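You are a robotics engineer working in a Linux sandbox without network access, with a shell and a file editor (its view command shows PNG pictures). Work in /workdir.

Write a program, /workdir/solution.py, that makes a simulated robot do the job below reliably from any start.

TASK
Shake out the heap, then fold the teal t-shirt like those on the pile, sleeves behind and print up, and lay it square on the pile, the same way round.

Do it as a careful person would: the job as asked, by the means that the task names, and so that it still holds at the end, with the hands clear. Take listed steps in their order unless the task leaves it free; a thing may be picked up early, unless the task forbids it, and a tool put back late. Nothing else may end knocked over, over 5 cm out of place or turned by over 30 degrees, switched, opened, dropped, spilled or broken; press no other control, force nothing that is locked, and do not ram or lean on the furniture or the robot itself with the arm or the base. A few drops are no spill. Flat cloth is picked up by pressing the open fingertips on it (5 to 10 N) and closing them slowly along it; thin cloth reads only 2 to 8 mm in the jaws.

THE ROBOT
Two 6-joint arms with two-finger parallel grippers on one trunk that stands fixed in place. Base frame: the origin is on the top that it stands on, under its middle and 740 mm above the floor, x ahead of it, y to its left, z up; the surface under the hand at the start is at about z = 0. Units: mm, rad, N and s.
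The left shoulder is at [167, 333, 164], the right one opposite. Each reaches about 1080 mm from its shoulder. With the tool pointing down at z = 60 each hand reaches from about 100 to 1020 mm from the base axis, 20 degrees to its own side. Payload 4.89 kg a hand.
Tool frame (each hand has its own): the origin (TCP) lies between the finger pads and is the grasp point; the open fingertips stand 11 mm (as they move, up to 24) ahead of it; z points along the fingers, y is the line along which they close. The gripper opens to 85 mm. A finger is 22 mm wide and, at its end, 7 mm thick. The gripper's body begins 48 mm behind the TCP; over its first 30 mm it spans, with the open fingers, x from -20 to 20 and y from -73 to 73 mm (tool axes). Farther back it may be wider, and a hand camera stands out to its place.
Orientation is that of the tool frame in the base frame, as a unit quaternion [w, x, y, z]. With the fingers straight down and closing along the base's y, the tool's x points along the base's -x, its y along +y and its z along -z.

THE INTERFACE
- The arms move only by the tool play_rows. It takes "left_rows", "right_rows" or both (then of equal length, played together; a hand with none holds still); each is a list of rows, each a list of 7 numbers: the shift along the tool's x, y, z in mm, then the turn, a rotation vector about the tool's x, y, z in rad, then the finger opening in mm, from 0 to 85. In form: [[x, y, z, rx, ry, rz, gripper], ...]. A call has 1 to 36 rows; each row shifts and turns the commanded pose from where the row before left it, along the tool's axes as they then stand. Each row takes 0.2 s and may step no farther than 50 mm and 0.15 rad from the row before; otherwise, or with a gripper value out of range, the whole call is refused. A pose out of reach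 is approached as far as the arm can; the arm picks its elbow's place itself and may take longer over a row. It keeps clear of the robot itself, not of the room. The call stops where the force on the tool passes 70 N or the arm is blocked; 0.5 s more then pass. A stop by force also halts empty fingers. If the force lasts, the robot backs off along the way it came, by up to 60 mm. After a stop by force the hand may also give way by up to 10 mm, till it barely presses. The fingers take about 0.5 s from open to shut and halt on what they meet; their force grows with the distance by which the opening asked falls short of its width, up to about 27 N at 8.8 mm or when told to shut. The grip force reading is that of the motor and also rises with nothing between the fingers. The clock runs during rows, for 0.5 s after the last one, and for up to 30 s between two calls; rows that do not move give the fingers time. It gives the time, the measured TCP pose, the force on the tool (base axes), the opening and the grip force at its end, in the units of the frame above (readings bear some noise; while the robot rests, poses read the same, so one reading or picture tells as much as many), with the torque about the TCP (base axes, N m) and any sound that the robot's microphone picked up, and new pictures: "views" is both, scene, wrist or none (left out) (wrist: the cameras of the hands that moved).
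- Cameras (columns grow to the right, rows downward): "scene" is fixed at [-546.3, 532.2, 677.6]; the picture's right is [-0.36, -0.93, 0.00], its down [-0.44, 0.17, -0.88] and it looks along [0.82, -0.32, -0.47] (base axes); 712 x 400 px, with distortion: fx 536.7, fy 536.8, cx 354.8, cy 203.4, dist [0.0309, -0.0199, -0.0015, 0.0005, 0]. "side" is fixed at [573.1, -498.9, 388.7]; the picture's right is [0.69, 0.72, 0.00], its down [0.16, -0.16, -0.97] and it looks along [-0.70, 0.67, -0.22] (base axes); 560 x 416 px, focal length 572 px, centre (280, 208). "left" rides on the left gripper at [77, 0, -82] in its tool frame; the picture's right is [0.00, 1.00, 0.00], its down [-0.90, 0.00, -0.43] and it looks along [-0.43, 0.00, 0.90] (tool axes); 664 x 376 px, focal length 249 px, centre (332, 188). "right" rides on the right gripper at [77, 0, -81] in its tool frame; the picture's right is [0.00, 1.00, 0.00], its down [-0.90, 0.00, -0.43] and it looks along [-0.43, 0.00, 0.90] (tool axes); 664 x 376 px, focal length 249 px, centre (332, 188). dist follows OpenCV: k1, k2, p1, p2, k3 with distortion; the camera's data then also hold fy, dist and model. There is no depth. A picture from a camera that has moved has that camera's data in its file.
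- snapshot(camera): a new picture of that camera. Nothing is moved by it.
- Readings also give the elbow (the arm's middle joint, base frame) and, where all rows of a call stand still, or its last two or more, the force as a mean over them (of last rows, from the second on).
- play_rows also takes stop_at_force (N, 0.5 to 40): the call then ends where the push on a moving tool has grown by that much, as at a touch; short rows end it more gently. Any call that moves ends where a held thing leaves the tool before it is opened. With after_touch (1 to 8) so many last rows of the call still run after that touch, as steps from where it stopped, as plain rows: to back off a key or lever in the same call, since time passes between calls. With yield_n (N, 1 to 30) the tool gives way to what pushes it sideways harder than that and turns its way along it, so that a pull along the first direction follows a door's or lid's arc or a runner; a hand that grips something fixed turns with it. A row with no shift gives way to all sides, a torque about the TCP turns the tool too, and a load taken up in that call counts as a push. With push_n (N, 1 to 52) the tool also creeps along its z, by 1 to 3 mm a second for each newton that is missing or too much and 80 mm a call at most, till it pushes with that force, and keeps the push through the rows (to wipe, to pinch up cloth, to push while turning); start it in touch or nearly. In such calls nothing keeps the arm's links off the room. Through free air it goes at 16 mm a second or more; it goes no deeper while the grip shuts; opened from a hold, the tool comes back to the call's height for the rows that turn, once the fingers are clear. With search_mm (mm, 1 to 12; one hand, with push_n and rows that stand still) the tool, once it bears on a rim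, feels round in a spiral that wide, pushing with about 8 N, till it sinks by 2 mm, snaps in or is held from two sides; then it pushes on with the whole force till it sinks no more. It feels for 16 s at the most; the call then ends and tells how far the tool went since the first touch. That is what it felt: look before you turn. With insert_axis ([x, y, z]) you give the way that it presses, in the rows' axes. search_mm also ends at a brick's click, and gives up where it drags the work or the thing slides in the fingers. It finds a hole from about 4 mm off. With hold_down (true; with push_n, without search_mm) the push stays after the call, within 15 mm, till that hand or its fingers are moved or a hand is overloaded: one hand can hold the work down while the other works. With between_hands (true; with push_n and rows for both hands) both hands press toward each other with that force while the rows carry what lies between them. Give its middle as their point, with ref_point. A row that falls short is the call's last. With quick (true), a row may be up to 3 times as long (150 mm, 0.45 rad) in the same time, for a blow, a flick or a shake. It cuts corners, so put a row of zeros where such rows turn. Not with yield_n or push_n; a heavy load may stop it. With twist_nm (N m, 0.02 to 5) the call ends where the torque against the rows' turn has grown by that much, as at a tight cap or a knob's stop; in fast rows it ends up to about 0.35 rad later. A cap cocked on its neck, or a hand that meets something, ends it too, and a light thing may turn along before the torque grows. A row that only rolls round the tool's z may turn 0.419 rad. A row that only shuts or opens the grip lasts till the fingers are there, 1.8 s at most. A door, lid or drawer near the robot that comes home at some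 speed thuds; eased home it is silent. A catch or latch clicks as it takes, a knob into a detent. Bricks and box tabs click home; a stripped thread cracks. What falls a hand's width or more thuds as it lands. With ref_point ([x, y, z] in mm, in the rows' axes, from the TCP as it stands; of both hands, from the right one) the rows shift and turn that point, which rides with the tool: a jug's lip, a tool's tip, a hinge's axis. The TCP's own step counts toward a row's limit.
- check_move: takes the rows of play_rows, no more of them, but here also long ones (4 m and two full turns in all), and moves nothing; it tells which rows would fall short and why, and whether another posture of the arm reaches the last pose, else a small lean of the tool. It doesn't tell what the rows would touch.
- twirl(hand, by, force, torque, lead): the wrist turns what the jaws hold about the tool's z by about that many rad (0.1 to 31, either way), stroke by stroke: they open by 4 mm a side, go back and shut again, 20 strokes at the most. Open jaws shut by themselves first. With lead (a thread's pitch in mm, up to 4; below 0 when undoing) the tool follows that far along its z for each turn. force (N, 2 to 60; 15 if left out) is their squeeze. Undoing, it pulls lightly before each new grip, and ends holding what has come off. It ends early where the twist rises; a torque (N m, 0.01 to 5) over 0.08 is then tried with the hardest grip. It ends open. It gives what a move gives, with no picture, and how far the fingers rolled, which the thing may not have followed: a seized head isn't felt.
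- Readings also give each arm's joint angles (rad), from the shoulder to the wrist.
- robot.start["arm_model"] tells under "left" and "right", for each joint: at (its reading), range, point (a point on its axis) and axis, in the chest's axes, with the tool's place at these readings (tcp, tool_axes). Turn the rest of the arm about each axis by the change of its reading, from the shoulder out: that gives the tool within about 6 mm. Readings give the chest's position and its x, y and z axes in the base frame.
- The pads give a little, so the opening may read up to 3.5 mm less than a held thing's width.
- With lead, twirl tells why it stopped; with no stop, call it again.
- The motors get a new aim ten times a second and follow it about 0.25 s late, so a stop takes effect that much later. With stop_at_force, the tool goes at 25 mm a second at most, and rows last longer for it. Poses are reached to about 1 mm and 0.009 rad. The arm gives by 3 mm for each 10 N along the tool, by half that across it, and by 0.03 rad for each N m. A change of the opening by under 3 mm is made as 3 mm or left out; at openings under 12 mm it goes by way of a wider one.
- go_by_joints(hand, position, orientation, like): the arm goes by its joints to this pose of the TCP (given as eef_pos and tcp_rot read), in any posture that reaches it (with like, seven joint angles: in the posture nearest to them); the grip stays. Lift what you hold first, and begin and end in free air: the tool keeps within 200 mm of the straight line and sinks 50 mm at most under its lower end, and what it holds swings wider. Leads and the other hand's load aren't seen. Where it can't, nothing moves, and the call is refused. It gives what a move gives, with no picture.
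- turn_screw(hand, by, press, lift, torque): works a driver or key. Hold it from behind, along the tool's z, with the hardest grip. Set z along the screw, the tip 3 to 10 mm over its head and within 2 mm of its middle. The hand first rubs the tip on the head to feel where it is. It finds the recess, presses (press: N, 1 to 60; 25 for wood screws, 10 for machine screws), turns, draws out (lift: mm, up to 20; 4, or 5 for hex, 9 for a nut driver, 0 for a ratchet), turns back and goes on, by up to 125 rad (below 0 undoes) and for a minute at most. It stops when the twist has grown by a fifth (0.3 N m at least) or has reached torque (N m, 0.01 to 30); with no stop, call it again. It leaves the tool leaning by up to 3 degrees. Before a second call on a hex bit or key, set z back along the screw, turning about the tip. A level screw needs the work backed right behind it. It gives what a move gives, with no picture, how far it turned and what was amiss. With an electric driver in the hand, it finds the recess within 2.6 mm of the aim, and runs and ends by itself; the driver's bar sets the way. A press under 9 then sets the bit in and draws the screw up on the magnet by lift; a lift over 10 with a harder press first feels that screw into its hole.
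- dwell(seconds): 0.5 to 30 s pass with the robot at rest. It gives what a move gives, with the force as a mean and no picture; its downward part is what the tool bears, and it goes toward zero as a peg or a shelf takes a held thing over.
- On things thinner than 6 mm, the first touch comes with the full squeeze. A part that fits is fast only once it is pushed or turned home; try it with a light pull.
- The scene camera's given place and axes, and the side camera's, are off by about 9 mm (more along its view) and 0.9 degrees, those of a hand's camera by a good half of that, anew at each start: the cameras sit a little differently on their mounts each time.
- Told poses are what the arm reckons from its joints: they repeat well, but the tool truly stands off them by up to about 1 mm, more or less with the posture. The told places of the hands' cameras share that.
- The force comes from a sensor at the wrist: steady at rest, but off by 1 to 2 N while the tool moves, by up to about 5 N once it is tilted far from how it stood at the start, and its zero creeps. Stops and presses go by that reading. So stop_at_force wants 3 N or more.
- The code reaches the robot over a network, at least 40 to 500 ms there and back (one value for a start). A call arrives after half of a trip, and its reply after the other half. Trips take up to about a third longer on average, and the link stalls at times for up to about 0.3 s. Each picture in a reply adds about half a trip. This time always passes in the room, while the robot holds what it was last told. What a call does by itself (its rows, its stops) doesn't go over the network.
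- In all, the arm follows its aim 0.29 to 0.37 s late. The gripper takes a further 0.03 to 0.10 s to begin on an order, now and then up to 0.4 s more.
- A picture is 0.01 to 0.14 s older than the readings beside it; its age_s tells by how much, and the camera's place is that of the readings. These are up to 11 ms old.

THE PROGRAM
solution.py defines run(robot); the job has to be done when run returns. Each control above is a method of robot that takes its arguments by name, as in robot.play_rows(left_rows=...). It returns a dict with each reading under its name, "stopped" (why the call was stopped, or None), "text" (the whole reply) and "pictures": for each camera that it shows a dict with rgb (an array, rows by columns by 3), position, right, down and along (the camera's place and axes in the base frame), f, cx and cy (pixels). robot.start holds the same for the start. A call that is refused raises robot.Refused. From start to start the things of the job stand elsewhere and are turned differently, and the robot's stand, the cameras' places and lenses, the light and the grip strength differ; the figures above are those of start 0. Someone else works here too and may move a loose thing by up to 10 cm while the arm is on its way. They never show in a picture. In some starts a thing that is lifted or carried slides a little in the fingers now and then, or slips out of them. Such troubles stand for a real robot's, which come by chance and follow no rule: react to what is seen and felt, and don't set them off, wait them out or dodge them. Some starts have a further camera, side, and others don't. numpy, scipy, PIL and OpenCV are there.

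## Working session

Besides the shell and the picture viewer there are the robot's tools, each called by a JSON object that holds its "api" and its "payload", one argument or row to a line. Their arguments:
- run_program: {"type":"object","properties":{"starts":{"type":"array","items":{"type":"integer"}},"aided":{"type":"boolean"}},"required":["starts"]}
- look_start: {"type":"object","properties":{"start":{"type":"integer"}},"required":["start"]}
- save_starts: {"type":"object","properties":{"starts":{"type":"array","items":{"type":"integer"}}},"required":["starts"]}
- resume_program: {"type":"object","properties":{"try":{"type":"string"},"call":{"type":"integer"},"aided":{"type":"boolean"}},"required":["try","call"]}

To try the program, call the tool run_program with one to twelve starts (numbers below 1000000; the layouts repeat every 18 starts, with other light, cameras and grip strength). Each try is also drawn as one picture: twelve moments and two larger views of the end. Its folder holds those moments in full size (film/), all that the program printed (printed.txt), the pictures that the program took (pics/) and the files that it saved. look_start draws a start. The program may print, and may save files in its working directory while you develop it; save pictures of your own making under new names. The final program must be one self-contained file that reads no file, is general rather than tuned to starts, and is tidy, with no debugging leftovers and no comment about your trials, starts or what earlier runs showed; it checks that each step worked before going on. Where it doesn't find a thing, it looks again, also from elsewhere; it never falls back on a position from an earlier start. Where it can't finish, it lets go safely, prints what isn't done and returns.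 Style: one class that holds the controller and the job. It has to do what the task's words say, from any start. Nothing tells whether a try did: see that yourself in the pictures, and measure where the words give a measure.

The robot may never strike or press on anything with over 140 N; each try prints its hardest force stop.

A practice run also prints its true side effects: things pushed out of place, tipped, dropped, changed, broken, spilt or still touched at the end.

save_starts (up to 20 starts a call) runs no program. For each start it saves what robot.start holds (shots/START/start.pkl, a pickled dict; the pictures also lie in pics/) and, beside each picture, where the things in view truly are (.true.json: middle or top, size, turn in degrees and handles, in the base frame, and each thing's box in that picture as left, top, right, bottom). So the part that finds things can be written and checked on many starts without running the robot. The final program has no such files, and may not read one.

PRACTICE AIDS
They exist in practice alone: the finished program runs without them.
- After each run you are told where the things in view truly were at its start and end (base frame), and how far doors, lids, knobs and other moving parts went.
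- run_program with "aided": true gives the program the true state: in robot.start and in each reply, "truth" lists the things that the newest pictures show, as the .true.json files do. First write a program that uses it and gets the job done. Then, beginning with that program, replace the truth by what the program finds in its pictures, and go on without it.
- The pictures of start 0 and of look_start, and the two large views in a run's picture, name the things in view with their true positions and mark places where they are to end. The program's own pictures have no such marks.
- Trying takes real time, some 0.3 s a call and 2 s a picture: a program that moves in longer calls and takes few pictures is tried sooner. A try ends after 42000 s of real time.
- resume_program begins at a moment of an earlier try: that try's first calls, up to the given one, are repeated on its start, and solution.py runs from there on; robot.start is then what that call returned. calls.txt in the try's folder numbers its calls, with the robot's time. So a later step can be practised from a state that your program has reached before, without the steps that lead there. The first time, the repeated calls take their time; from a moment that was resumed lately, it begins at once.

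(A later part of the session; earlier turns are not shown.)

{"api": "run_program", "payload": {
  "starts": [0],
  "aided": true
}}

```text
start 0: the program ran to its end; ended at 6 s after 3 calls; force stops 0; side effects: none; picture: runs/003_start0/film.png
truly, at the start (base frame, mm): teal t-shirt middle [126.0, 90.0, 35.0], its own corners (two of the hem, then the upper outer ends) [[207.0, 85.0, 2.0], [131.0, 67.0, 1.0], [109.0, 188.0, 1.0], [187.0, 17.0, 3.0]], the middle of its top edge [35.0, 143.0, 2.0], 17% lying open; boxed spool middle [440.0, 900.0, 315.0], turned 0.0 degrees; boxed spool middle [355.0, 907.0, 315.0], turned 0.0 degrees; boxed spool middle [270.0, 904.0, 315.0], turned 0.0 degrees; boxed spool middle [610.0, 903.0, 315.0], turned 0.0 degrees; washing tub middle [311.0, 527.0, 30.0], turned 12.0 degrees; boxed spool middle [100.0, 896.0, 315.0], turned 0.0 degrees; folded teal t-shirt middle [381.0, -218.0, 52.0], turned -70.0 degrees; folded teal t-shirt middle [392.0, -216.0, 31.0], turned -69.0 degrees
truly, at the end (base frame, mm): teal t-shirt middle [126.0, 90.0, 35.0], its own corners (two of the hem, then the upper outer ends) [[207.0, 85.0, 2.0], [131.0, 67.0, 1.0], [109.0, 188.0, 1.0], [187.0, 17.0, 3.0]], the middle of its top edge [35.0, 143.0, 2.0], 17% lying open; folded teal t-shirt middle [381.0, -218.0, 52.0], turned -70.0 degrees; folded teal t-shirt middle [392.0, -216.0, 31.0], turned -69.0 degrees; folded teal t-shirt middle [384.0, -211.0, 10.0], turned -72.0 degrees
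/workdir/runs/003_start0 ['Refused', '__class__', '__copy__', '__deepcopy__', '__delattr__', '__dict__', '__dir__', '__doc__', '__eq__', '__firstlineno__', '__format__', '__ge__', '__getattr__', '__getattribute__', '__getstate__', '__gt__', '__hash__', '__init__', '__init_subclass__', '__le__', '__lt__', '__module__', '__ne__', '__new__', '__reduce__', '__reduce_ex__', '__repr__', '__setattr__', '__sizeof__', '__static_attributes__', '__str__', '__subclasshook__', '__weakref__', '_answer', '_n', 'start']
t=2.9 None l:[379.7, 329.8, 559.9] F[0.9, 0.7, 0.3] g85.2 r:[380.0, -150.4, 560.0] F[-0.3, 0.8, -0.8] g85.2
2.7403483390808105
time_s: 2.9
left_eef_pos: [379.7, 329.8, 559.9]
left_tcp_rot: [-0.215, -0.001, 0.977, 0.001]
left_ft_force: [0.9, 0.7, 0.3]
left_torque: [-0.1, 0.14, 0.04]
left_grip_width: 85.2
left_grasp_force: 0.1
left_joint angles: [-0.105, 0.007, 0.0, 0.929, 0.504, 1.616, -0.091]
left_elbow: [64.0, 412.9, 589.1]
right_eef_pos: [380.0, -150.4, 560.0]
right_tcp_rot: [-0.215, -0.001, 0.977, 0.001]
right_ft_force: [-0.3, 0.8, -0.8]
right_torque: [-0.1, 0.02, 0.06]
right_grip_width: 85.2
right_grasp_force: 0.0
right_joint angles: [0.297, 0.187, 0.0, 0.73, 0.501, 1.445, 0.271]
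right_elbow: [133.9, -389.9, 581.9]
left joints allow a turn about the tool's z of: [2.967, -3.142]
right joints allow a turn about the tool's z of: [2.793, -3.316]
chest position: [-0.1, -0.0, 163.8]
chest axes: [[1.0, -0.0001, 0.0], [0.0001, 1.0, 0.0], [0.0, 0.0, 1.0]]
dict_keys(['stopped', 'text', 'time_s', 'left_eef_pos', 'left_tcp_rot', 'left_ft_force', 'left_torque', 'left_grip_width', 'left_grasp_force', 'left_joint angles', 'left_elbow', 'right_eef_pos', 'right_tcp_rot', 'right_ft_force', 'right_torque', 'right_grip_width', 'right_grasp_force', 'right_joint angles', 'right_elbow', "left joints allow a turn about the tool's z of", "right joints allow a turn about the tool's z of", 'chest position', 'chest axes', 'truth', 'pictures'])
t=5.5 None l:[451.2, 300.8, 599.3] F[0.9, -0.9, -1.0] g85.2 r:[399.3, -251.0, 250.0] F[-0.2, 0.5, -0.6] g85.2
2.405759811401367
dict_keys(['stopped', 'text', 'taken', 'truth', 'pictures']) taken
2.8962600231170654
```

```bash
cd /workdir; ls -R runs/003_start0; cat runs/003_start0/calls.txt; cat > dev/mont.py <<'E'
import sys, cv2, numpy as np, os
out=sys.argv[1]; cols=int(sys.argv[2]); sc=float(sys.argv[3]); fs=sys.argv[4:]
ims=[cv2.imread(f) for f in fs]
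ims=[cv2.resize(i,None,fx=sc,fy=sc,interpolation=cv2.INTER_AREA if sc<1 else cv2.INTER_CUBIC) for i in ims]
g=float(os.environ.get('G',0.75))
W=max(i.shape[1] for i in ims);H=max(i.shape[0] for i in ims)
rows=(len(ims)+cols-1)//cols
M=np.zeros((rows*H,cols*W,3),np.uint8)
for k,(i,f) in enumerate(zip(ims,fs)):
    i=(255*(i/255.)**g).astype(np.uint8)
    cv2.putText(i,os.path.basename(f)[:-4] if not os.environ.get('D') else '/'.join(f.split('/')[-3:])[:-4].replace('/pics',''),(4,14),0,0.5,(0,255,255),1)
    M[(k//cols)*H:(k//cols)*H+i.shape[0],(k%cols)*W:(k%cols)*W+i.shape[1]]=i
cv2.imwrite(out,M)
E
python3 dev/mont.py pics/m.png 3 1 runs/003_start0/pics/00[1-9]*.png
```

```text
runs/003_start0:
calls.txt
film
film.png
pics
printed.txt
solution.py

runs/003_start0/film:
00_0s.png
01_0s.png
02_3s.png
03_3s.png
04_3s.png
05_3s.png
06_6s.png
07_6s.png
08_6s.png
09_6s.png
10_6s.png
11_6s.png

runs/003_start0/pics:
000_left.json
000_left.png
000_right.json
000_right.png
000_scene.json
000_scene.png
000_side.json
000_side.png
001_left.json
001_left.png
001_right.json
001_right.png
001_scene.json
001_scene.png
002_left.json
002_left.png
002_right.json
002_right.png
002_scene.json
002_scene.png
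003_side.json
003_side.png
1 2.9 s play_rows
2 5.5 s play_rows
3 5.8 s snapshot
```

View /workdir/pics/m.png

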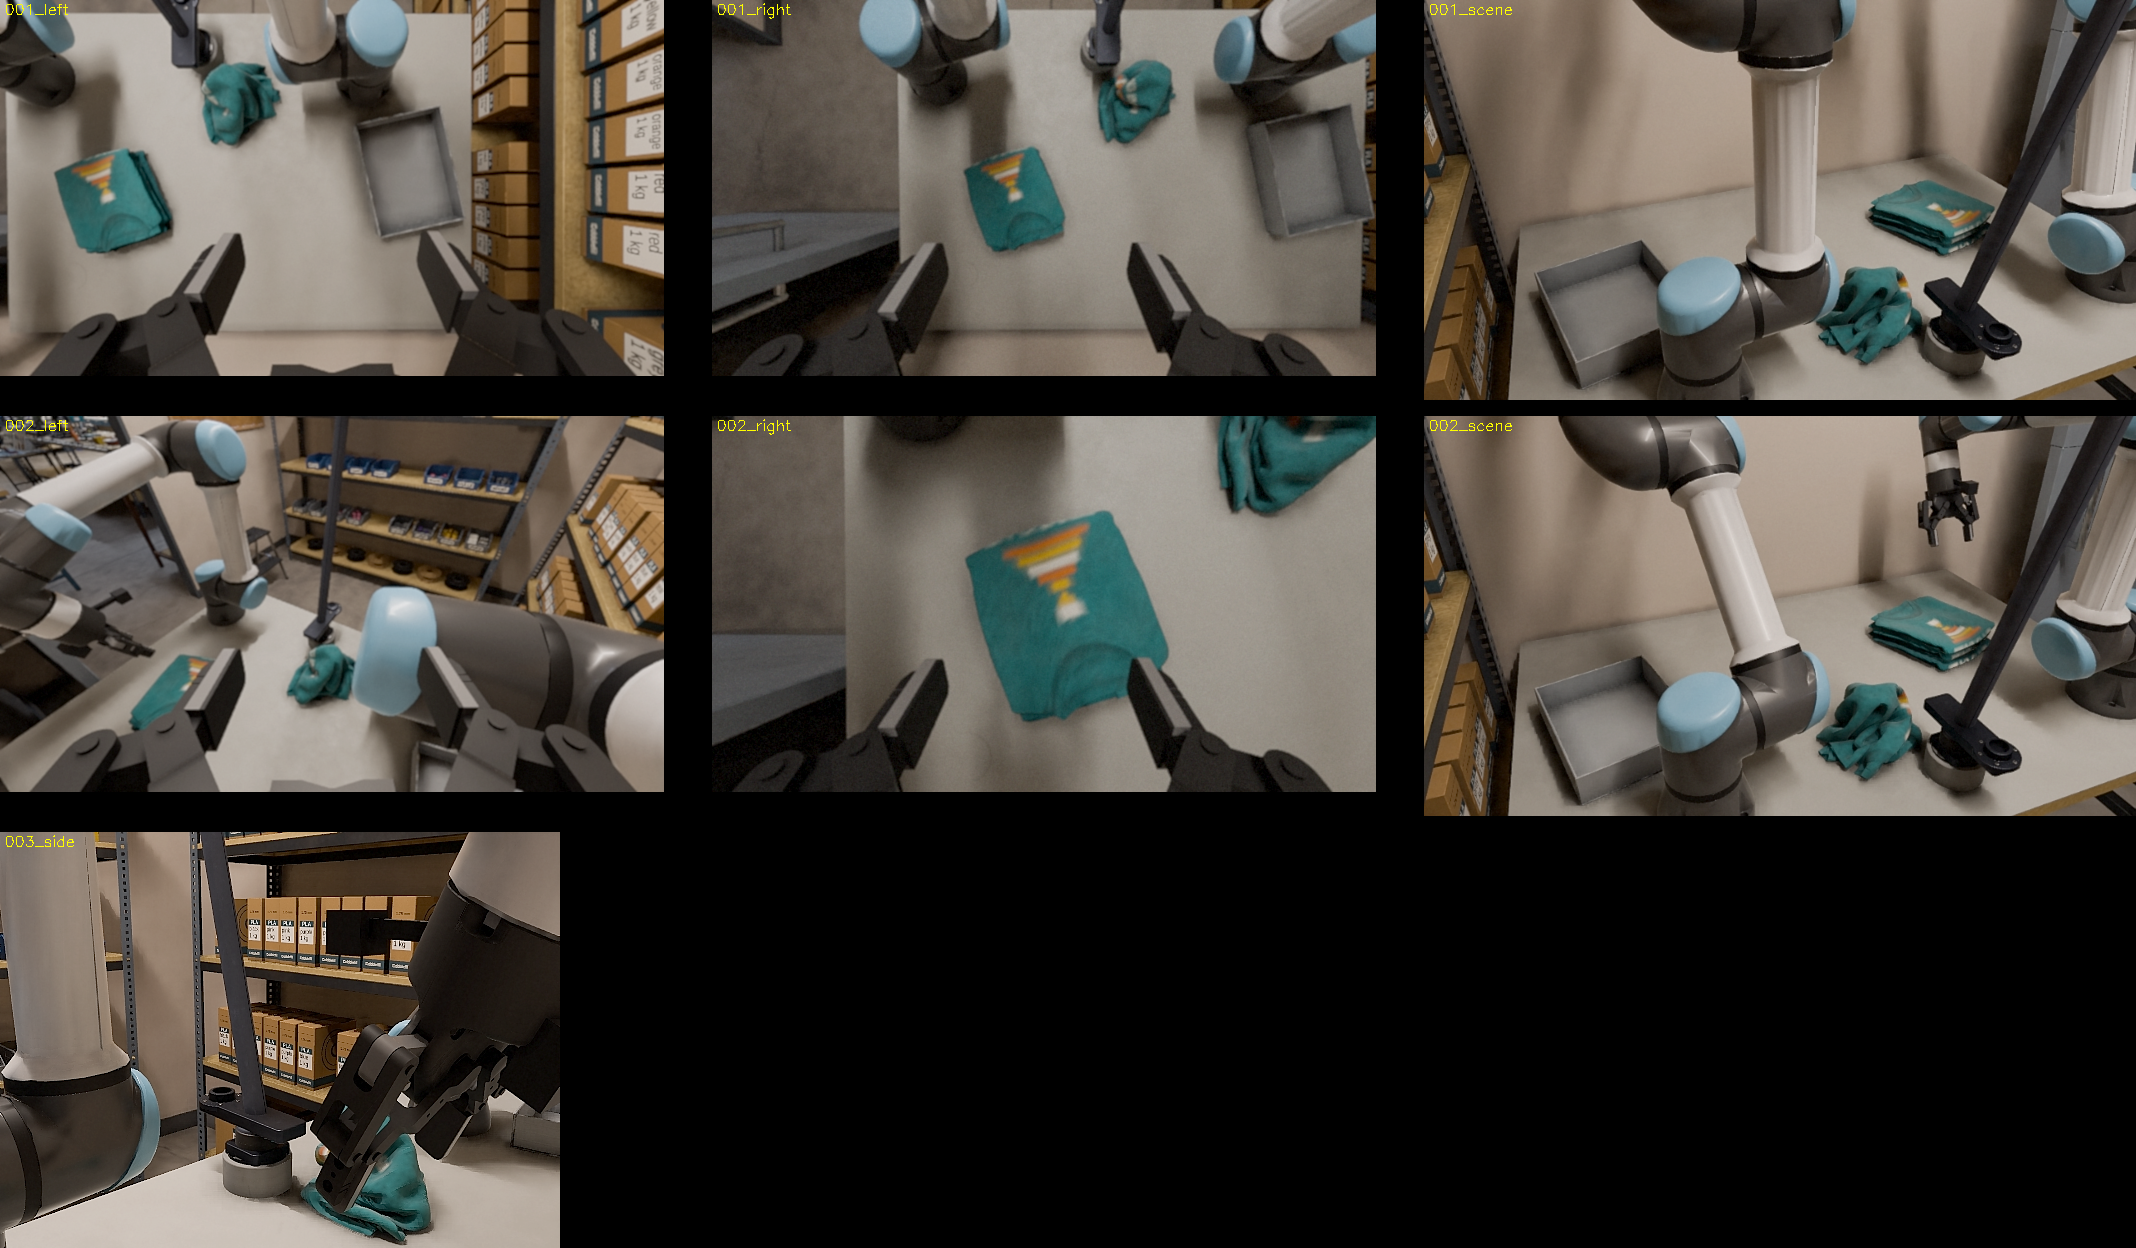

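View /workdir/runs/003_start0/film.png

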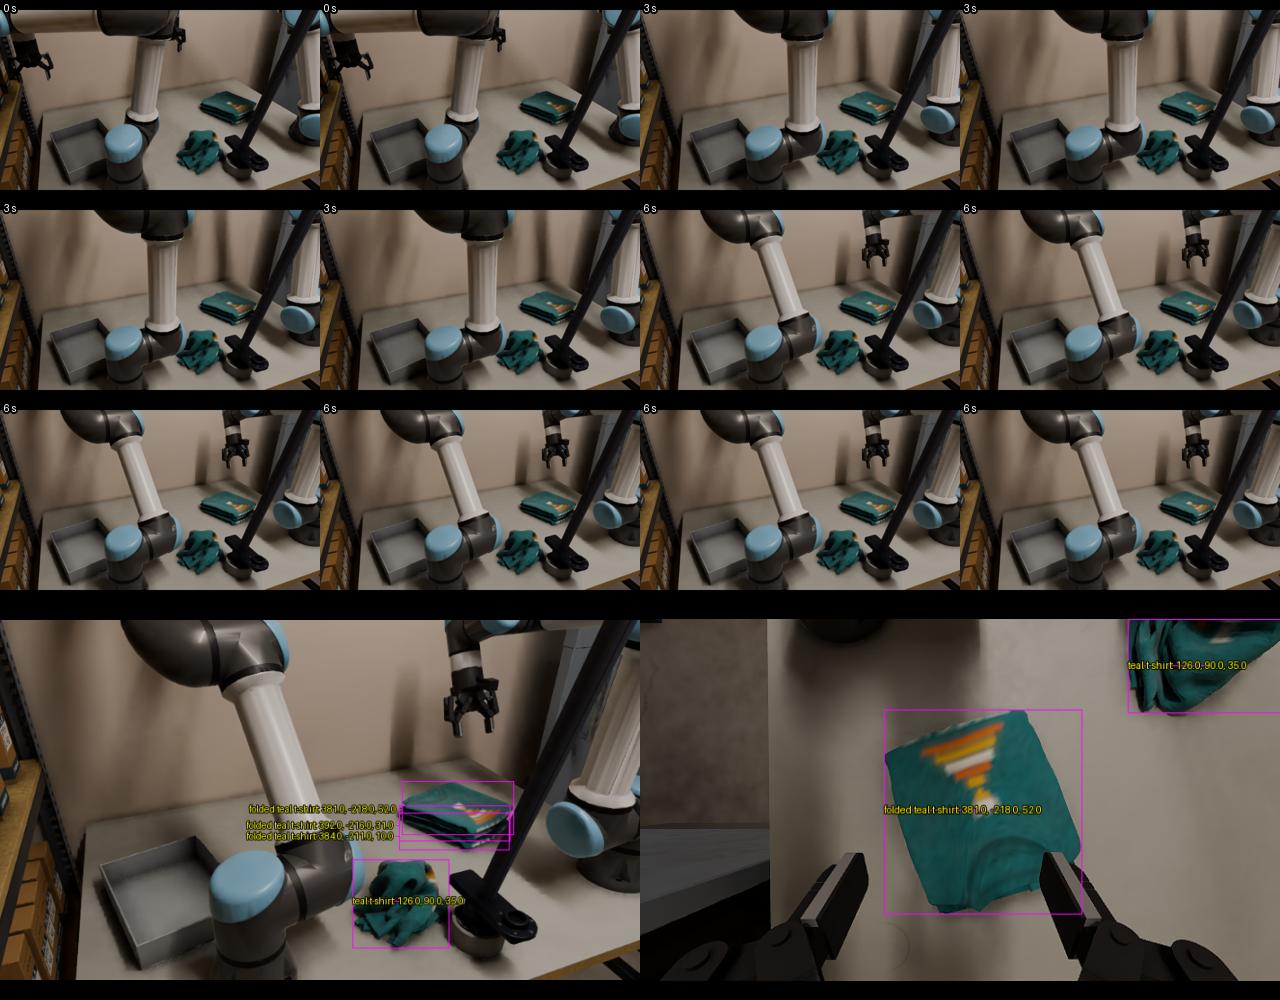

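```bash
cd /workdir; cat > dev/viz.py <<'E'
import numpy as np, cv2, json
def load(p):
    p=p[:-4] if p.endswith('.png') else p
    d=json.load(open(p+'.json')); d={k:(np.array(v) if isinstance(v,list) else v) for k,v in d.items()}
    d['rgb']=cv2.imread(p+'.png')[:,:,::-1].copy(); return d
def project(c,P):
    d=np.asarray(P,float)-c['position']
    z=d@c['along']; x=d@c['right']/z; y=d@c['down']/z
    if 'dist' in c:
        k1,k2,p1,p2,k3=c['dist']; r2=x*x+y*y; f=1+k1*r2+k2*r2**2+k3*r2**3
        x,y=x*f+2*p1*x*y+p2*(r2+2*x*x), y*f+p1*(r2+2*y*y)+2*p2*x*y
    return np.stack([c['cx']+c['f']*x, c['cy']+c.get('fy',c['f'])*y],-1), z
def ortho(c,z=0,res=1.5,xr=(-120,800),yr=(-600,780),grid=True):
    xs=np.arange(xr[1],xr[0],-res); ys=np.arange(yr[1],yr[0],-res)
    X,Y=np.meshgrid(xs,ys,indexing='ij')
    uv,d=project(c,np.stack([X,Y,np.full_like(X,z)],-1)); uv[d<1]=-10
    im=cv2.remap(c['rgb'],(uv[...,0]-.5).astype('f4'),(uv[...,1]-.5).astype('f4'),cv2.INTER_CUBIC)
    im=(255*(im/255.)**0.75).astype(np.uint8)
    if grid:
        for x in range(int(np.ceil(xr[0]/100))*100,int(xr[1])+1,100):
            v=int((xr[1]-x)/res); cv2.putText(im,str(x),(0,v),0,0.4,(255,255,0),1)
            for y in range(int(np.ceil(yr[0]/100))*100,int(yr[1])+1,100):
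                u=int((yr[1]-y)/res); cv2.drawMarker(im,(u,v),(255,0,0),cv2.MARKER_CROSS,5)
                cv2.putText(im,str(y),(u,10),0,0.4,(255,255,0),1)
    return im
def save(p,im): cv2.imwrite(p,im[:,:,::-1])
E
python3 - <<'E'
import sys; sys.path.insert(0,'dev')
from viz import *
save('pics/m.png',np.hstack([ortho(load('runs/003_start0/pics/001_left')),ortho(load('runs/003_start0/pics/001_right'))]))
E
cat > dev/e2.py <<'E'
import time, os
def run(robot):
    b = Bot(robot)
    t=time.time()
    b.go(left=([480, 450, 350], down(0, 0)), right=([140, 80, 260], down(0, 0), 85), views='both')
    b.go(right=([140, 80, 70], None, 85), views='wrist')
    b.go(right=(None, None, 0), n=5, views='wrist')
    print(time.time()-t)
    b.go(right=([160, 80, 300], None, 0), views='both'); b.truth()
    print(time.time()-t)
    b.go(right=([400, 50, 650], down(90,-0), 0), left=([420, 480, 330], frame([0,-1,0],[1,0,0])), views='both'); b.truth()
    print(time.time()-t)
    print(b.last['text'])
E
cat dev/base.py dev/e2.py > solution.py
```

```text
(no output)
```

View /workdir/pics/m.png

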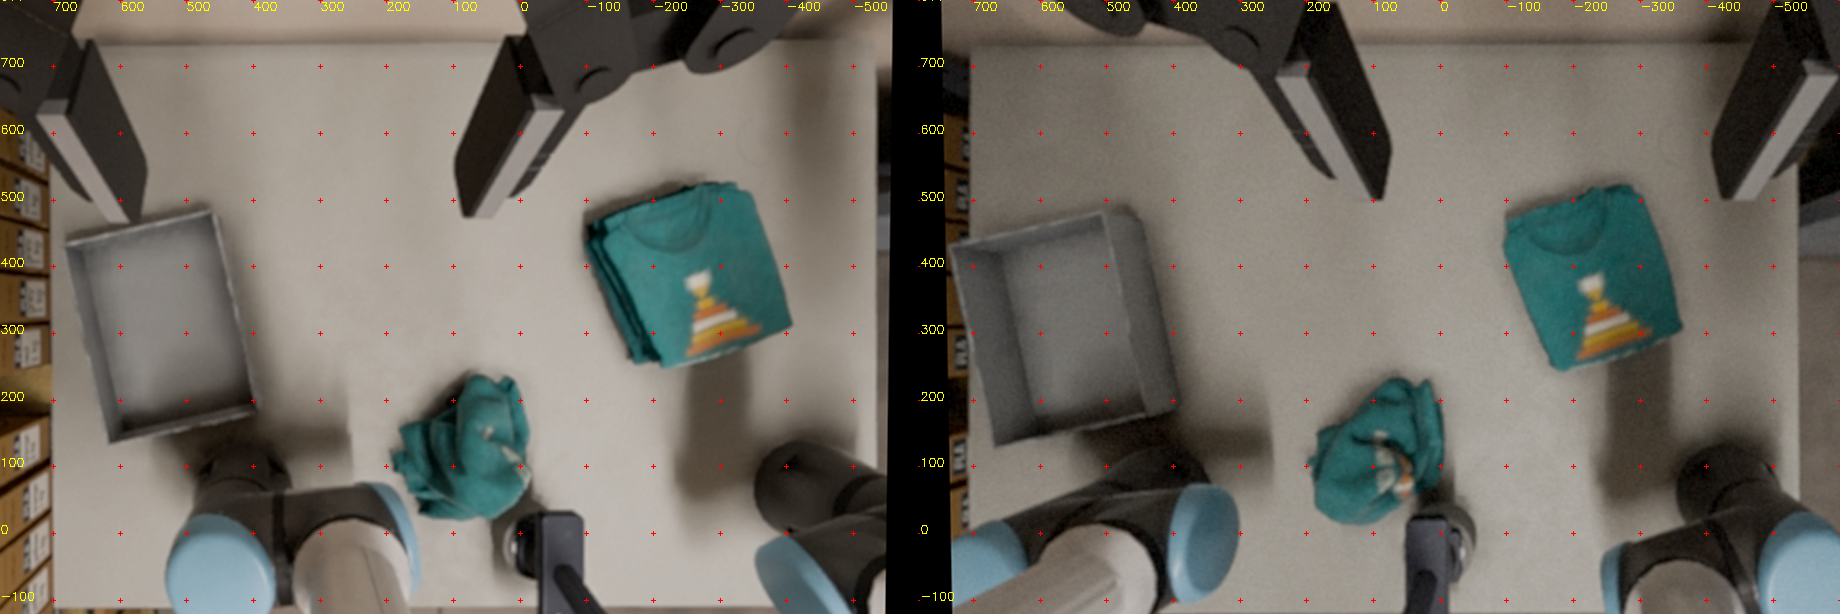

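{"api": "run_program", "payload": {
  "starts": [0],
  "aided": true
}}

```text
start 0: the program ran to its end; ended at 20 s after 5 calls; force stops 0; side effects: club tee is still touched; picture: runs/004_start0/film.png
truly, at the start (base frame, mm): teal t-shirt middle [126.0, 90.0, 35.0], its own corners (two of the hem, then the upper outer ends) [[207.0, 85.0, 2.0], [131.0, 67.0, 1.0], [109.0, 188.0, 1.0], [187.0, 17.0, 3.0]], the middle of its top edge [35.0, 143.0, 2.0], 17% lying open; boxed spool middle [440.0, 900.0, 315.0], turned 0.0 degrees; boxed spool middle [355.0, 907.0, 315.0], turned 0.0 degrees; boxed spool middle [270.0, 904.0, 315.0], turned 0.0 degrees; boxed spool middle [610.0, 903.0, 315.0], turned 0.0 degrees; washing tub middle [311.0, 527.0, 30.0], turned 12.0 degrees; boxed spool middle [100.0, 896.0, 315.0], turned 0.0 degrees; folded teal t-shirt middle [381.0, -218.0, 52.0], turned -70.0 degrees; folded teal t-shirt middle [392.0, -216.0, 31.0], turned -69.0 degrees
truly, at the end (base frame, mm): teal t-shirt middle [366.0, 46.0, 498.0], its own corners (two of the hem, then the upper outer ends) [[359.0, 96.0, 404.0], [388.0, 56.0, 479.0], [322.0, -5.0, 394.0], [398.0, 121.0, 345.0]], the middle of its top edge [342.0, -64.0, 418.0], 13% lying open; washing tub middle [311.0, 527.0, 30.0], turned 12.0 degrees; boxed spool middle [440.0, 900.0, 315.0], turned 0.0 degrees; boxed spool middle [355.0, 907.0, 315.0], turned 0.0 degrees
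0.1] g85.2
t=4.4 None l:[480.0, 450.2, 350.3] F[0.1, 0.4, -0.1] g85.2 r:[139.4, 80.7, 70.8] F[-0.2, -0.1, 0.6] g85.2
t=12.7 None l:[480.0, 450.2, 350.3] F[-0.1, 0.5, -0.1] g85.2 r:[139.3, 79.9, 70.9] F[-0.4, 0.1, 0.8] g8.8
103.21703720092773
t=14.7 None l:[480.0, 450.2, 350.2] F[0.3, 0.4, -0.2] g85.2 r:[159.7, 80.8, 299.3] F[0.0, 0.1, -1.2] g8.8
{'name': 'teal t-shirt', 'centre': [150.0, 83.0, 193.0], 'corners': [[163.0, -1.0, 75.0], [265.0, 101.0, 127.0], [193.0, 148.0, 126.0], [34.0, 90.0, 116.0]], 'top_z': 333.0, 'own_corners': [[199.0, 98.0, 101.0], [161.0, 62.0, 174.0], [87.0, 120.0, 91.0], [233.0, 66.0, 40.0]], 'lies_open': 0.13, 'neck': [34.0, 90.0, 116.0]}
129.78842759132385
t=19.4 stopped in row 15 (left hand): the arm was blocked (forearm on something outside); the commanded pose is now the measured one l:[426.1, 469.8, 346.8] F[-1.5, -1.3, -2.0] g85.2 r:[369.2, 54.5, 606.9] F[-0.3, -0.2, -0.5] g8.0
{'name': 'teal t-shirt', 'centre': [365.0, 46.0, 498.0], 'corners': [[338.0, -63.0, 418.0], [453.0, 41.0, 381.0], [365.0, 159.0, 483.0], [297.0, -14.0, 496.0]], 'top_z': 639.0, 'own_corners': [[360.0, 96.0, 404.0], [388.0, 56.0, 479.0], [319.0, -3.0, 394.0], [395.0, 118.0, 344.0]], 'lies_open': 0.13, 'neck': [338.0, -63.0, 418.0]}
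194.28979921340942
time_s: 19.4
left_eef_pos: [426.1, 469.8, 346.8]
left_tcp_rot: [0.467, 0.475, 0.591, -0.455]
left_ft_force: [-1.5, -1.3, -2.0]
left_torque: [-0.27, -0.12, 0.24]
left_grip_width: 85.2
left_grasp_force: 0.1
left_joint angles: [-1.014, 0.061, 0.0, 1.787, 0.469, 0.901, -2.925]
left_elbow: [79.0, 438.0, 587.9]
right_eef_pos: [369.2, 54.5, 606.9]
right_tcp_rot: [0.006, -0.628, 0.778, 0.001]
right_ft_force: [-0.3, -0.2, -0.5]
right_torque: [0.05, -0.07, -0.03]
right_grip_width: 8.0
right_grasp_force: 19.7
right_joint angles: [0.754, 0.567, 0.0, 0.024, 0.604, 1.571, -0.604]
right_elbow: [222.0, -258.1, 522.0]
right hand out of reach, approached as far as the arm can: row 14 (row 14: joint 3 at its end (1 is at the shoulder); short by 27.0 mm and 0.087 rad)
left joints allow a turn about the tool's z of: [0.0, -5.934]
right joints allow a turn about the tool's z of: [3.665, -2.443]
the left forearm leant on something, up to 70 N
chest position: [-0.1, -0.0, 163.8]
chest axes: [[1.0, 0.0, 0.0], [0.0, 1.0, 0.0], [0.0, 0.0, 1.0]]
hardest press of base, trunk or arm so far: 69 N
stops so far: 1
stopped in row 15 (left hand): the arm was blocked (forearm on something outside); the commanded pose is now the measured one
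```

```bash
cd /workdir; head -8 runs/004_start0/printed.txt; python3 dev/mont.py pics/m.png 3 1 runs/004_start0/pics/00[2-9]*.png
```

```text
t=2.4 None l:[480.1, 450.2, 350.3] F[0.1, 0.3, -0.3] g85.2 r:[139.9, 79.6, 259.2] F[0.2, -0.1, 0.1] g85.2
t=4.4 None l:[480.0, 450.2, 350.3] F[0.1, 0.4, -0.1] g85.2 r:[139.4, 80.7, 70.8] F[-0.2, -0.1, 0.6] g85.2
t=12.7 None l:[480.0, 450.2, 350.3] F[-0.1, 0.5, -0.1] g85.2 r:[139.3, 79.9, 70.9] F[-0.4, 0.1, 0.8] g8.8
103.21703720092773
t=14.7 None l:[480.0, 450.2, 350.2] F[0.3, 0.4, -0.2] g85.2 r:[159.7, 80.8, 299.3] F[0.0, 0.1, -1.2] g8.8
{'name': 'teal t-shirt', 'centre': [150.0, 83.0, 193.0], 'corners': [[163.0, -1.0, 75.0], [265.0, 101.0, 127.0], [193.0, 148.0, 126.0], [34.0, 90.0, 116.0]], 'top_z': 333.0, 'own_corners': [[199.0, 98.0, 101.0], [161.0, 62.0, 174.0], [87.0, 120.0, 91.0], [233.0, 66.0, 40.0]], 'lies_open': 0.13, 'neck': [34.0, 90.0, 116.0]}
129.78842759132385
t=19.4 stopped in row 15 (left hand): the arm was blocked (forearm on something outside); the commanded pose is now the measured one l:[426.1, 469.8, 346.8] F[-1.5, -1.3, -2.0] g85.2 r:[369.2, 54.5, 606.9] F[-0.3, -0.2, -0.5] g8.0
```

View /workdir/pics/m.png

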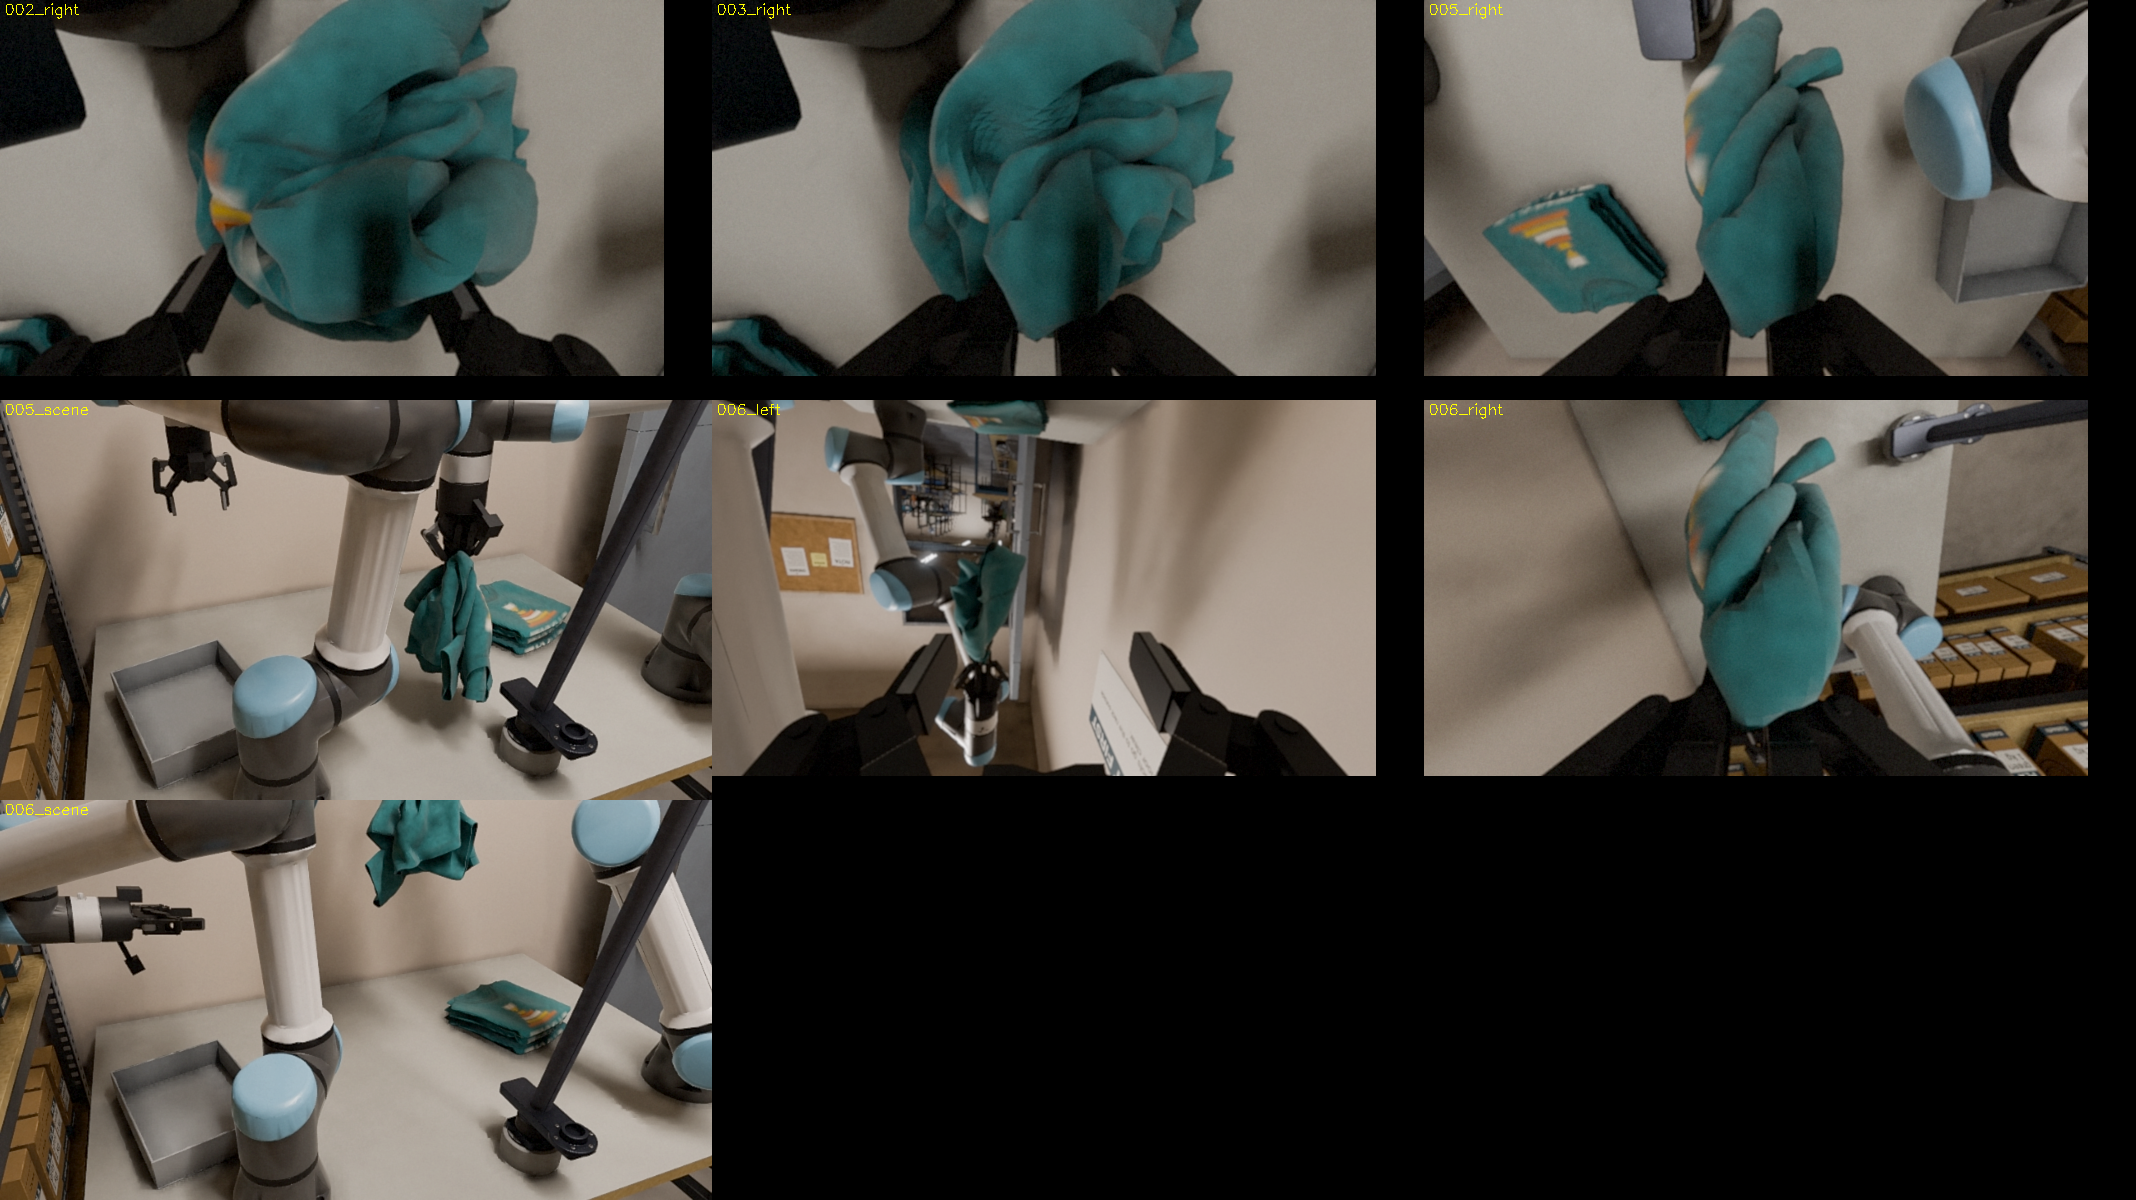

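```bash
cd /workdir; cat > dev/kin.py <<'E'
import numpy as np, pickle
from scipy.spatial.transform import Rotation as Rot
S=pickle.load(open('/workdir/shots/0/start.pkl','rb'))
M=S['arm_model']; CH=np.array([0,0,164.])
IDX=[0,1,3,4,5,6]
def fk(h,q):
    m=M[h]; R=np.eye(3); t=np.zeros(3); pts=[]; axes=[]
    for k,i in enumerate(IDX):
        p=R@np.array(m['point'][i])+t; a=R@np.array(m['axis'][i]); a/=np.linalg.norm(a)
        pts.append(p+CH); axes.append(a)
        Q=Rot.from_rotvec(a*(q[k]-m['at'][i])).as_matrix()
        R=Q@R; t=Q@(t-p)+p
    return R@np.array(m['tcp'])+t+CH, R@np.array(m['tool_axes']).T, np.array(pts), np.array(axes)
def ik(h,p,R,q):
    q=np.array(q,float); rng=np.array([M[h]['range'][i] for i in IDX])
    for it in range(40):
        p0,R0,pts,ax=fk(h,q)
        e=np.r_[(p-p0)/300,Rot.from_matrix(R@R0.T).as_rotvec()]
        if np.linalg.norm(e)<1e-3: break
        J=np.vstack([np.cross(ax,p0-pts).T/300,ax.T])
        d=np.linalg.solve(J.T@J+1e-3*np.eye(6),J.T@e); d*=min(1,.3/np.abs(d).max())
        q=np.clip(q+d,rng[:,0],rng[:,1])
    return q,np.linalg.norm(e)*300
def q0(h): return np.array([M[h]['at'][i] for i in IDX])
def solve(h,p,R,q=None,n=12):
    q=q0(h) if q is None else q
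    pa,Ra,_,_=fk(h,q); w=Rot.from_matrix(R@Ra.T).as_rotvec()
    for s in np.linspace(0,1,n+1)[1:]:
        q,e=ik(h,pa+(np.array(p)-pa)*s,Rot.from_rotvec(w*s).as_matrix()@Ra,q)
    return q,e
def info(h,p,R,q=None):
    q,e=solve(h,p,R,q); _,_,pts,_=fk(h,q)
    print(h,p,'err %.1f'%e,'q',q.round(2),'elbow',pts[2].round(),'w1',pts[3].round(),'w2',pts[4].round(),'fl',pts[5].round()); return q
E
python3 - <<'E'
import sys; sys.path.insert(0,'dev')
from kin import *; from base import *
import json,glob
print(fk('left',[-1.014, 0.061, 1.787, 0.469, 0.901, -2.925])[2].round())
for h,s in (('right',-1),):
  for p in ([400,130,700],[400,130,800],[400,-200,700],[400,-200,800],[600,-200,650],[200,130,750],[150,-100,600]):
    for tilt in (0,30,45,60,90):
        a=np.arctan2(p[1]+420,p[0]-60)
        print(tilt,end=' '); info(h,p,down(np.degrees(a),-tilt))
for i in range(18):
    s=set()
    for f in glob.glob(f'shots/{i}/pics/*.true.json'):
        for t in json.load(open(f))['things']:
            if 'spool' in t['name']: s.add(tuple(t['centre']))
    print(i,sorted(s)[:4])
E
```

```text
[[ 60. 420. 164.]
 [177. 347. 164.]
 [ 80. 438. 588.]
 [279. 758. 481.]
 [387. 691. 481.]
 [409. 609. 368.]]
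0 right [400, 130, 700] err 909.3 q [ 2.79 -0.28  0.35 -1.1   2.49 -2.12] elbow [ 167. -467.  573.] w1 [ 139. -456.  964.] w2 [  95. -576.  964.] fl [ 139. -507.  848.]
30 right [400, 130, 700] err 0.1 q [ 0.76  0.46  0.17  1.14  1.44 -0.22] elbow [ 192. -285.  545.] w1 [ 360. -125.  861.] w2 [273. -33. 861.] fl [363.  69. 823.]
45 right [400, 130, 700] err 0.0 q [ 0.73  0.14  0.85  1.75  1.37 -0.2 ] elbow [  98. -376.  585.] w1 [ 341. -158.  802.] w2 [256. -64. 802.] fl [347.  44. 800.]
60 right [400, 130, 700] err 0.0 q [ 0.71  0.    1.19  2.21  1.3  -0.16] elbow [  56. -414.  589.] w1 [ 333. -179.  735.] w2 [250. -82. 736.] fl [335.  25. 771.]
90 right [400, 130, 700] err 0.0 q [ 0.68 -0.02  1.57  3.11  1.23  0.  ] elbow [  48. -421.  589.] w1 [ 353. -175.  600.] w2 [273. -76. 600.] fl [325.   9. 700.]
0 right [400, 130, 800] err 718.6 q [ 2.88 -0.24  0.25 -0.48  2.71 -3.05] elbow [ 158. -453.  576.] w1 [ 157. -453.  968.] w2 [ 125. -576.  968.] fl [  81. -470.  885.]
30 right [400, 130, 800] err 1047.4 q [ 1.3  -0.46  2.71 -1.15  1.44 -0.41] elbow [   3. -600.  545.] w1 [  84. -307.  297.] w2 [ -39. -274.  297.] fl [ -70. -338.  419.]
45 right [400, 130, 800] err 128.8 q [ 0.73  0.61  0.03  1.1   1.37 -0.2 ] elbow [ 236. -253.  513.] w1 [411. -97. 827.] w2 [327.  -2. 827.] fl [412. 101. 783.]
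60 right [400, 130, 800] err 0.0 q [ 0.71  0.15  0.73  1.9   1.3  -0.16] elbow [ 103. -374.  584.] w1 [ 333. -179.  835.] w2 [250. -82. 835.] fl [335.  25. 871.]
90 right [400, 130, 800] err 0.0 q [0.68 0.01 1.27 2.85 1.23 0.  ] elbow [  60. -411.  589.] w1 [ 353. -175.  700.] w2 [273. -76. 700.] fl [325.   9. 800.]
0 right [400, -200, 700] err 951.0 q [ 0.36 -0.7   2.81 -1.15  1.64 -0.47] elbow [-199. -510.  489.] w1 [ 115. -392.  286.] w2 [  70. -273.  286.] fl [  -9. -310.  398.]
30 right [400, -200, 700] err 0.0 q [ 0.08 -0.25  0.99  1.22  1.33 -0.43] elbow [ -45. -422.  576.] w1 [ 220. -400.  864.] w2 [ 210. -273.  864.] fl [ 340. -239.  823.]
45 right [400, -200, 700] err 0.1 q [-0.04 -0.44  1.29  1.54  1.15 -0.46] elbow [-120. -406.  549.] w1 [ 174. -417.  808.] w2 [ 179. -290.  808.] fl [ 316. -255.  800.]
60 right [400, -200, 700] err 0.0 q [-0.18 -0.6   1.55  1.85  0.93 -0.44] elbow [-174. -370.  515.] w1 [ 140. -428.  743.] w2 [ 163. -303.  743.] fl [ 297. -267.  771.]
90 right [400, -200, 700] err 0.0 q [-0.39 -0.72  1.99  2.84  0.6   0.  ] elbow [-197. -306.  483.] w1 [ 148. -449.  600.] w2 [ 197. -332.  600.] fl [ 281. -277.  700.]
0 right [400, -200, 800] err 1186.9 q [ 0.23  1.91  0.03 -1.11  1.56 -0.35] elbow [ 450. -323.   24.] w1 [ 806. -241. -117.] w2 [ 777. -118. -117.] fl [ 671. -141.  -27.]
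30 right [400, -200, 800] err 0.1 q [ 0.08  0.15  0.1   0.72  1.33 -0.43] elbow [ 124. -408.  584.] w1 [ 220. -400.  964.] w2 [ 210. -273.  964.] fl [ 340. -239.  923.]
45 right [400, -200, 800] err 0.1 q [-0.04 -0.23  0.8   1.26  1.15 -0.46] elbow [ -37. -409.  578.] w1 [ 174. -417.  908.] w2 [ 179. -290.  908.] fl [ 316. -255.  900.]
60 right [400, -200, 800] err 0.0 q [-0.18 -0.44  1.16  1.62  0.93 -0.44] elbow [-116. -381.  549.] w1 [ 140. -428.  843.] w2 [ 163. -303.  843.] fl [ 297. -267.  871.]
90 right [400, -200, 800] err 0.0 q [-0.39 -0.63  1.69  2.63  0.6   0.  ] elbow [-168. -318.  508.] w1 [ 148. -449.  700.] w2 [ 197. -332.  700.] fl [ 281. -277.  800.]
0 right [600, -200, 650] err 698.3 q [ 2.97 -0.66  0.43 -0.27  1.42 -2.17] elbow [ 314. -472.  501.] w1 [ 400. -487.  883.] w2 [ 378. -612.  883.] fl [ 282. -611.  779.]
30 right [600, -200, 650] err 0.0 q [ 0.09  0.08  0.89  1.47  1.43 -0.26] elbow [  92. -410.  588.] w1 [ 412. -380.  811.] w2 [ 401. -254.  811.] fl [ 534. -227.  773.]
45 right [600, -200, 650] err 0.0 q [ 0.06 -0.09  1.23  1.89  1.34 -0.24] elbow [  21. -415.  587.] w1 [ 376. -395.  752.] w2 [ 369. -269.  752.] fl [ 507. -238.  750.]
60 right [600, -200, 650] err 0.0 q [ 0.02 -0.19  1.49  2.32  1.25 -0.19] elbow [ -22. -415.  581.] w1 [ 356. -407.  686.] w2 [ 353. -280.  686.] fl [ 486. -246.  721.]
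90 right [600, -200, 650] err 0.0 q [-0.02 -0.18  1.83  3.22  1.17  0.  ] elbow [ -17. -412.  582.] w1 [ 374. -418.  550.] w2 [ 376. -291.  550.] fl [ 468. -254.  650.]
0 right [200, 130, 750] err 736.0 q [ 2.97 -0.05  0.03 -0.95  2.49 -2.83] elbow [  78. -430.  589.] w1 [  83. -431.  981.] w2 [  61. -556.  980.] fl [  65. -476.  864.]
30 right [200, 130, 750] err 50.3 q [ 1.02  0.45  0.03  0.9   1.42 -0.27] elbow [ 152. -258.  546.] w1 [ 249. -101.  892.] w2 [141. -34. 892.] fl [198.  85. 841.]
45 right [200, 130, 750] err 0.0 q [ 0.98  0.02  0.81  1.59  1.33 -0.25] elbow [  60. -408.  589.] w1 [ 222. -167.  853.] w2 [117. -96. 853.] fl [175.  33. 850.]
60 right [200, 130, 750] err 0.0 q [ 0.94 -0.14  1.17  2.05  1.24 -0.2 ] elbow [  20. -462.  585.] w1 [ 219. -191.  786.] w2 [ 117. -116.  786.] fl [170.  11. 821.]
90 right [200, 130, 750] err 0.0 q [ 0.9  -0.21  1.6   2.96  1.15  0.  ] elbow [  -1. -485.  580.] w1 [ 240. -184.  650.] w2 [ 140. -105.  650.] fl [165.  -8. 750.]
0 right [150, -100, 600] err 0.0 q [ 0.88 -0.21  1.05  0.84  1.57 -0.42] elbow [  -1. -483.  580.] w1 [ 184. -258.  842.] w2 [  86. -177.  842.] fl [ 150. -100.  742.]
30 right [150, -100, 600] err 0.0 q [ 0.61 -0.58  1.46  1.31  1.25 -0.62] elbow [-134. -547.  521.] w1 [ 115. -373.  769.] w2 [  42. -269.  769.] fl [ 131. -168.  723.]
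45 right [150, -100, 600] err 0.0 q [ 0.32 -0.77  1.64  1.37  0.94 -0.81] elbow [-224. -505.  469.] w1 [  60. -413.  723.] w2 [  21. -292.  723.] fl [ 123. -197.  700.]
60 right [150, -100, 600] err 10.4 q [-0.27 -0.94  1.6   0.67  0.54 -1.57] elbow [-268. -320.  416.] w1 [ -34. -386.  724.] w2 [   0. -264.  724.] fl [ 120. -208.  673.]
90 right [150, -100, 600] err 43.6 q [-0.27 -1.22  2.15  1.52 -0.   -0.99] elbow [-322. -305.  312.] w1 [ -19. -391.  545.] w2 [  16. -268.  545.] fl [ 123. -195.  600.]
0 [(100.0, 896.0, 315.0), (270.0, 904.0, 315.0), (355.0, 907.0, 315.0), (440.0, 900.0, 315.0)]
1 []
2 [(320.0, 853.0, 315.0), (405.0, 857.0, 315.0), (490.0, 850.0, 315.0), (660.0, 852.0, 315.0)]
3 [(440.0, 950.0, 315.0), (610.0, 953.0, 315.0)]
4 []
5 []
6 [(490.0, 850.0, 315.0), (660.0, 852.0, 315.0)]
7 [(320.0, 953.0, 315.0), (405.0, 957.0, 315.0), (490.0, 950.0, 315.0)]
8 [(320.0, 853.0, 315.0), (405.0, 857.0, 315.0), (490.0, 850.0, 315.0), (660.0, 852.0, 315.0)]
9 [(490.0, 850.0, 315.0)]
10 []
11 []
12 [(320.0, 904.0, 315.0), (405.0, 908.0, 315.0)]
13 [(405.0, 857.0, 315.0), (490.0, 850.0, 315.0), (660.0, 852.0, 315.0)]
14 [(320.0, 954.0, 315.0), (405.0, 958.0, 315.0), (490.0, 950.0, 315.0), (660.0, 953.0, 315.0)]
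15 []
16 []
17 []
```

```bash
cd /workdir; python3 - <<'E'
import sys; sys.path.insert(0,'dev')
from viz import *
rows=[]
for r in range(6):
    row=[]
    for c in range(3):
        i=r*3+c
        im=ortho(load(f'shots/{i}/pics/000_right'),res=2.2,xr=(350,900),yr=(-650,850))
        cv2.putText(im,str(i),(60,60),0,1,(255,255,255),2); row.append(im)
    rows.append(np.hstack(row))
save('pics/m.png',np.vstack(rows))
E
```

```text
(no output)
```

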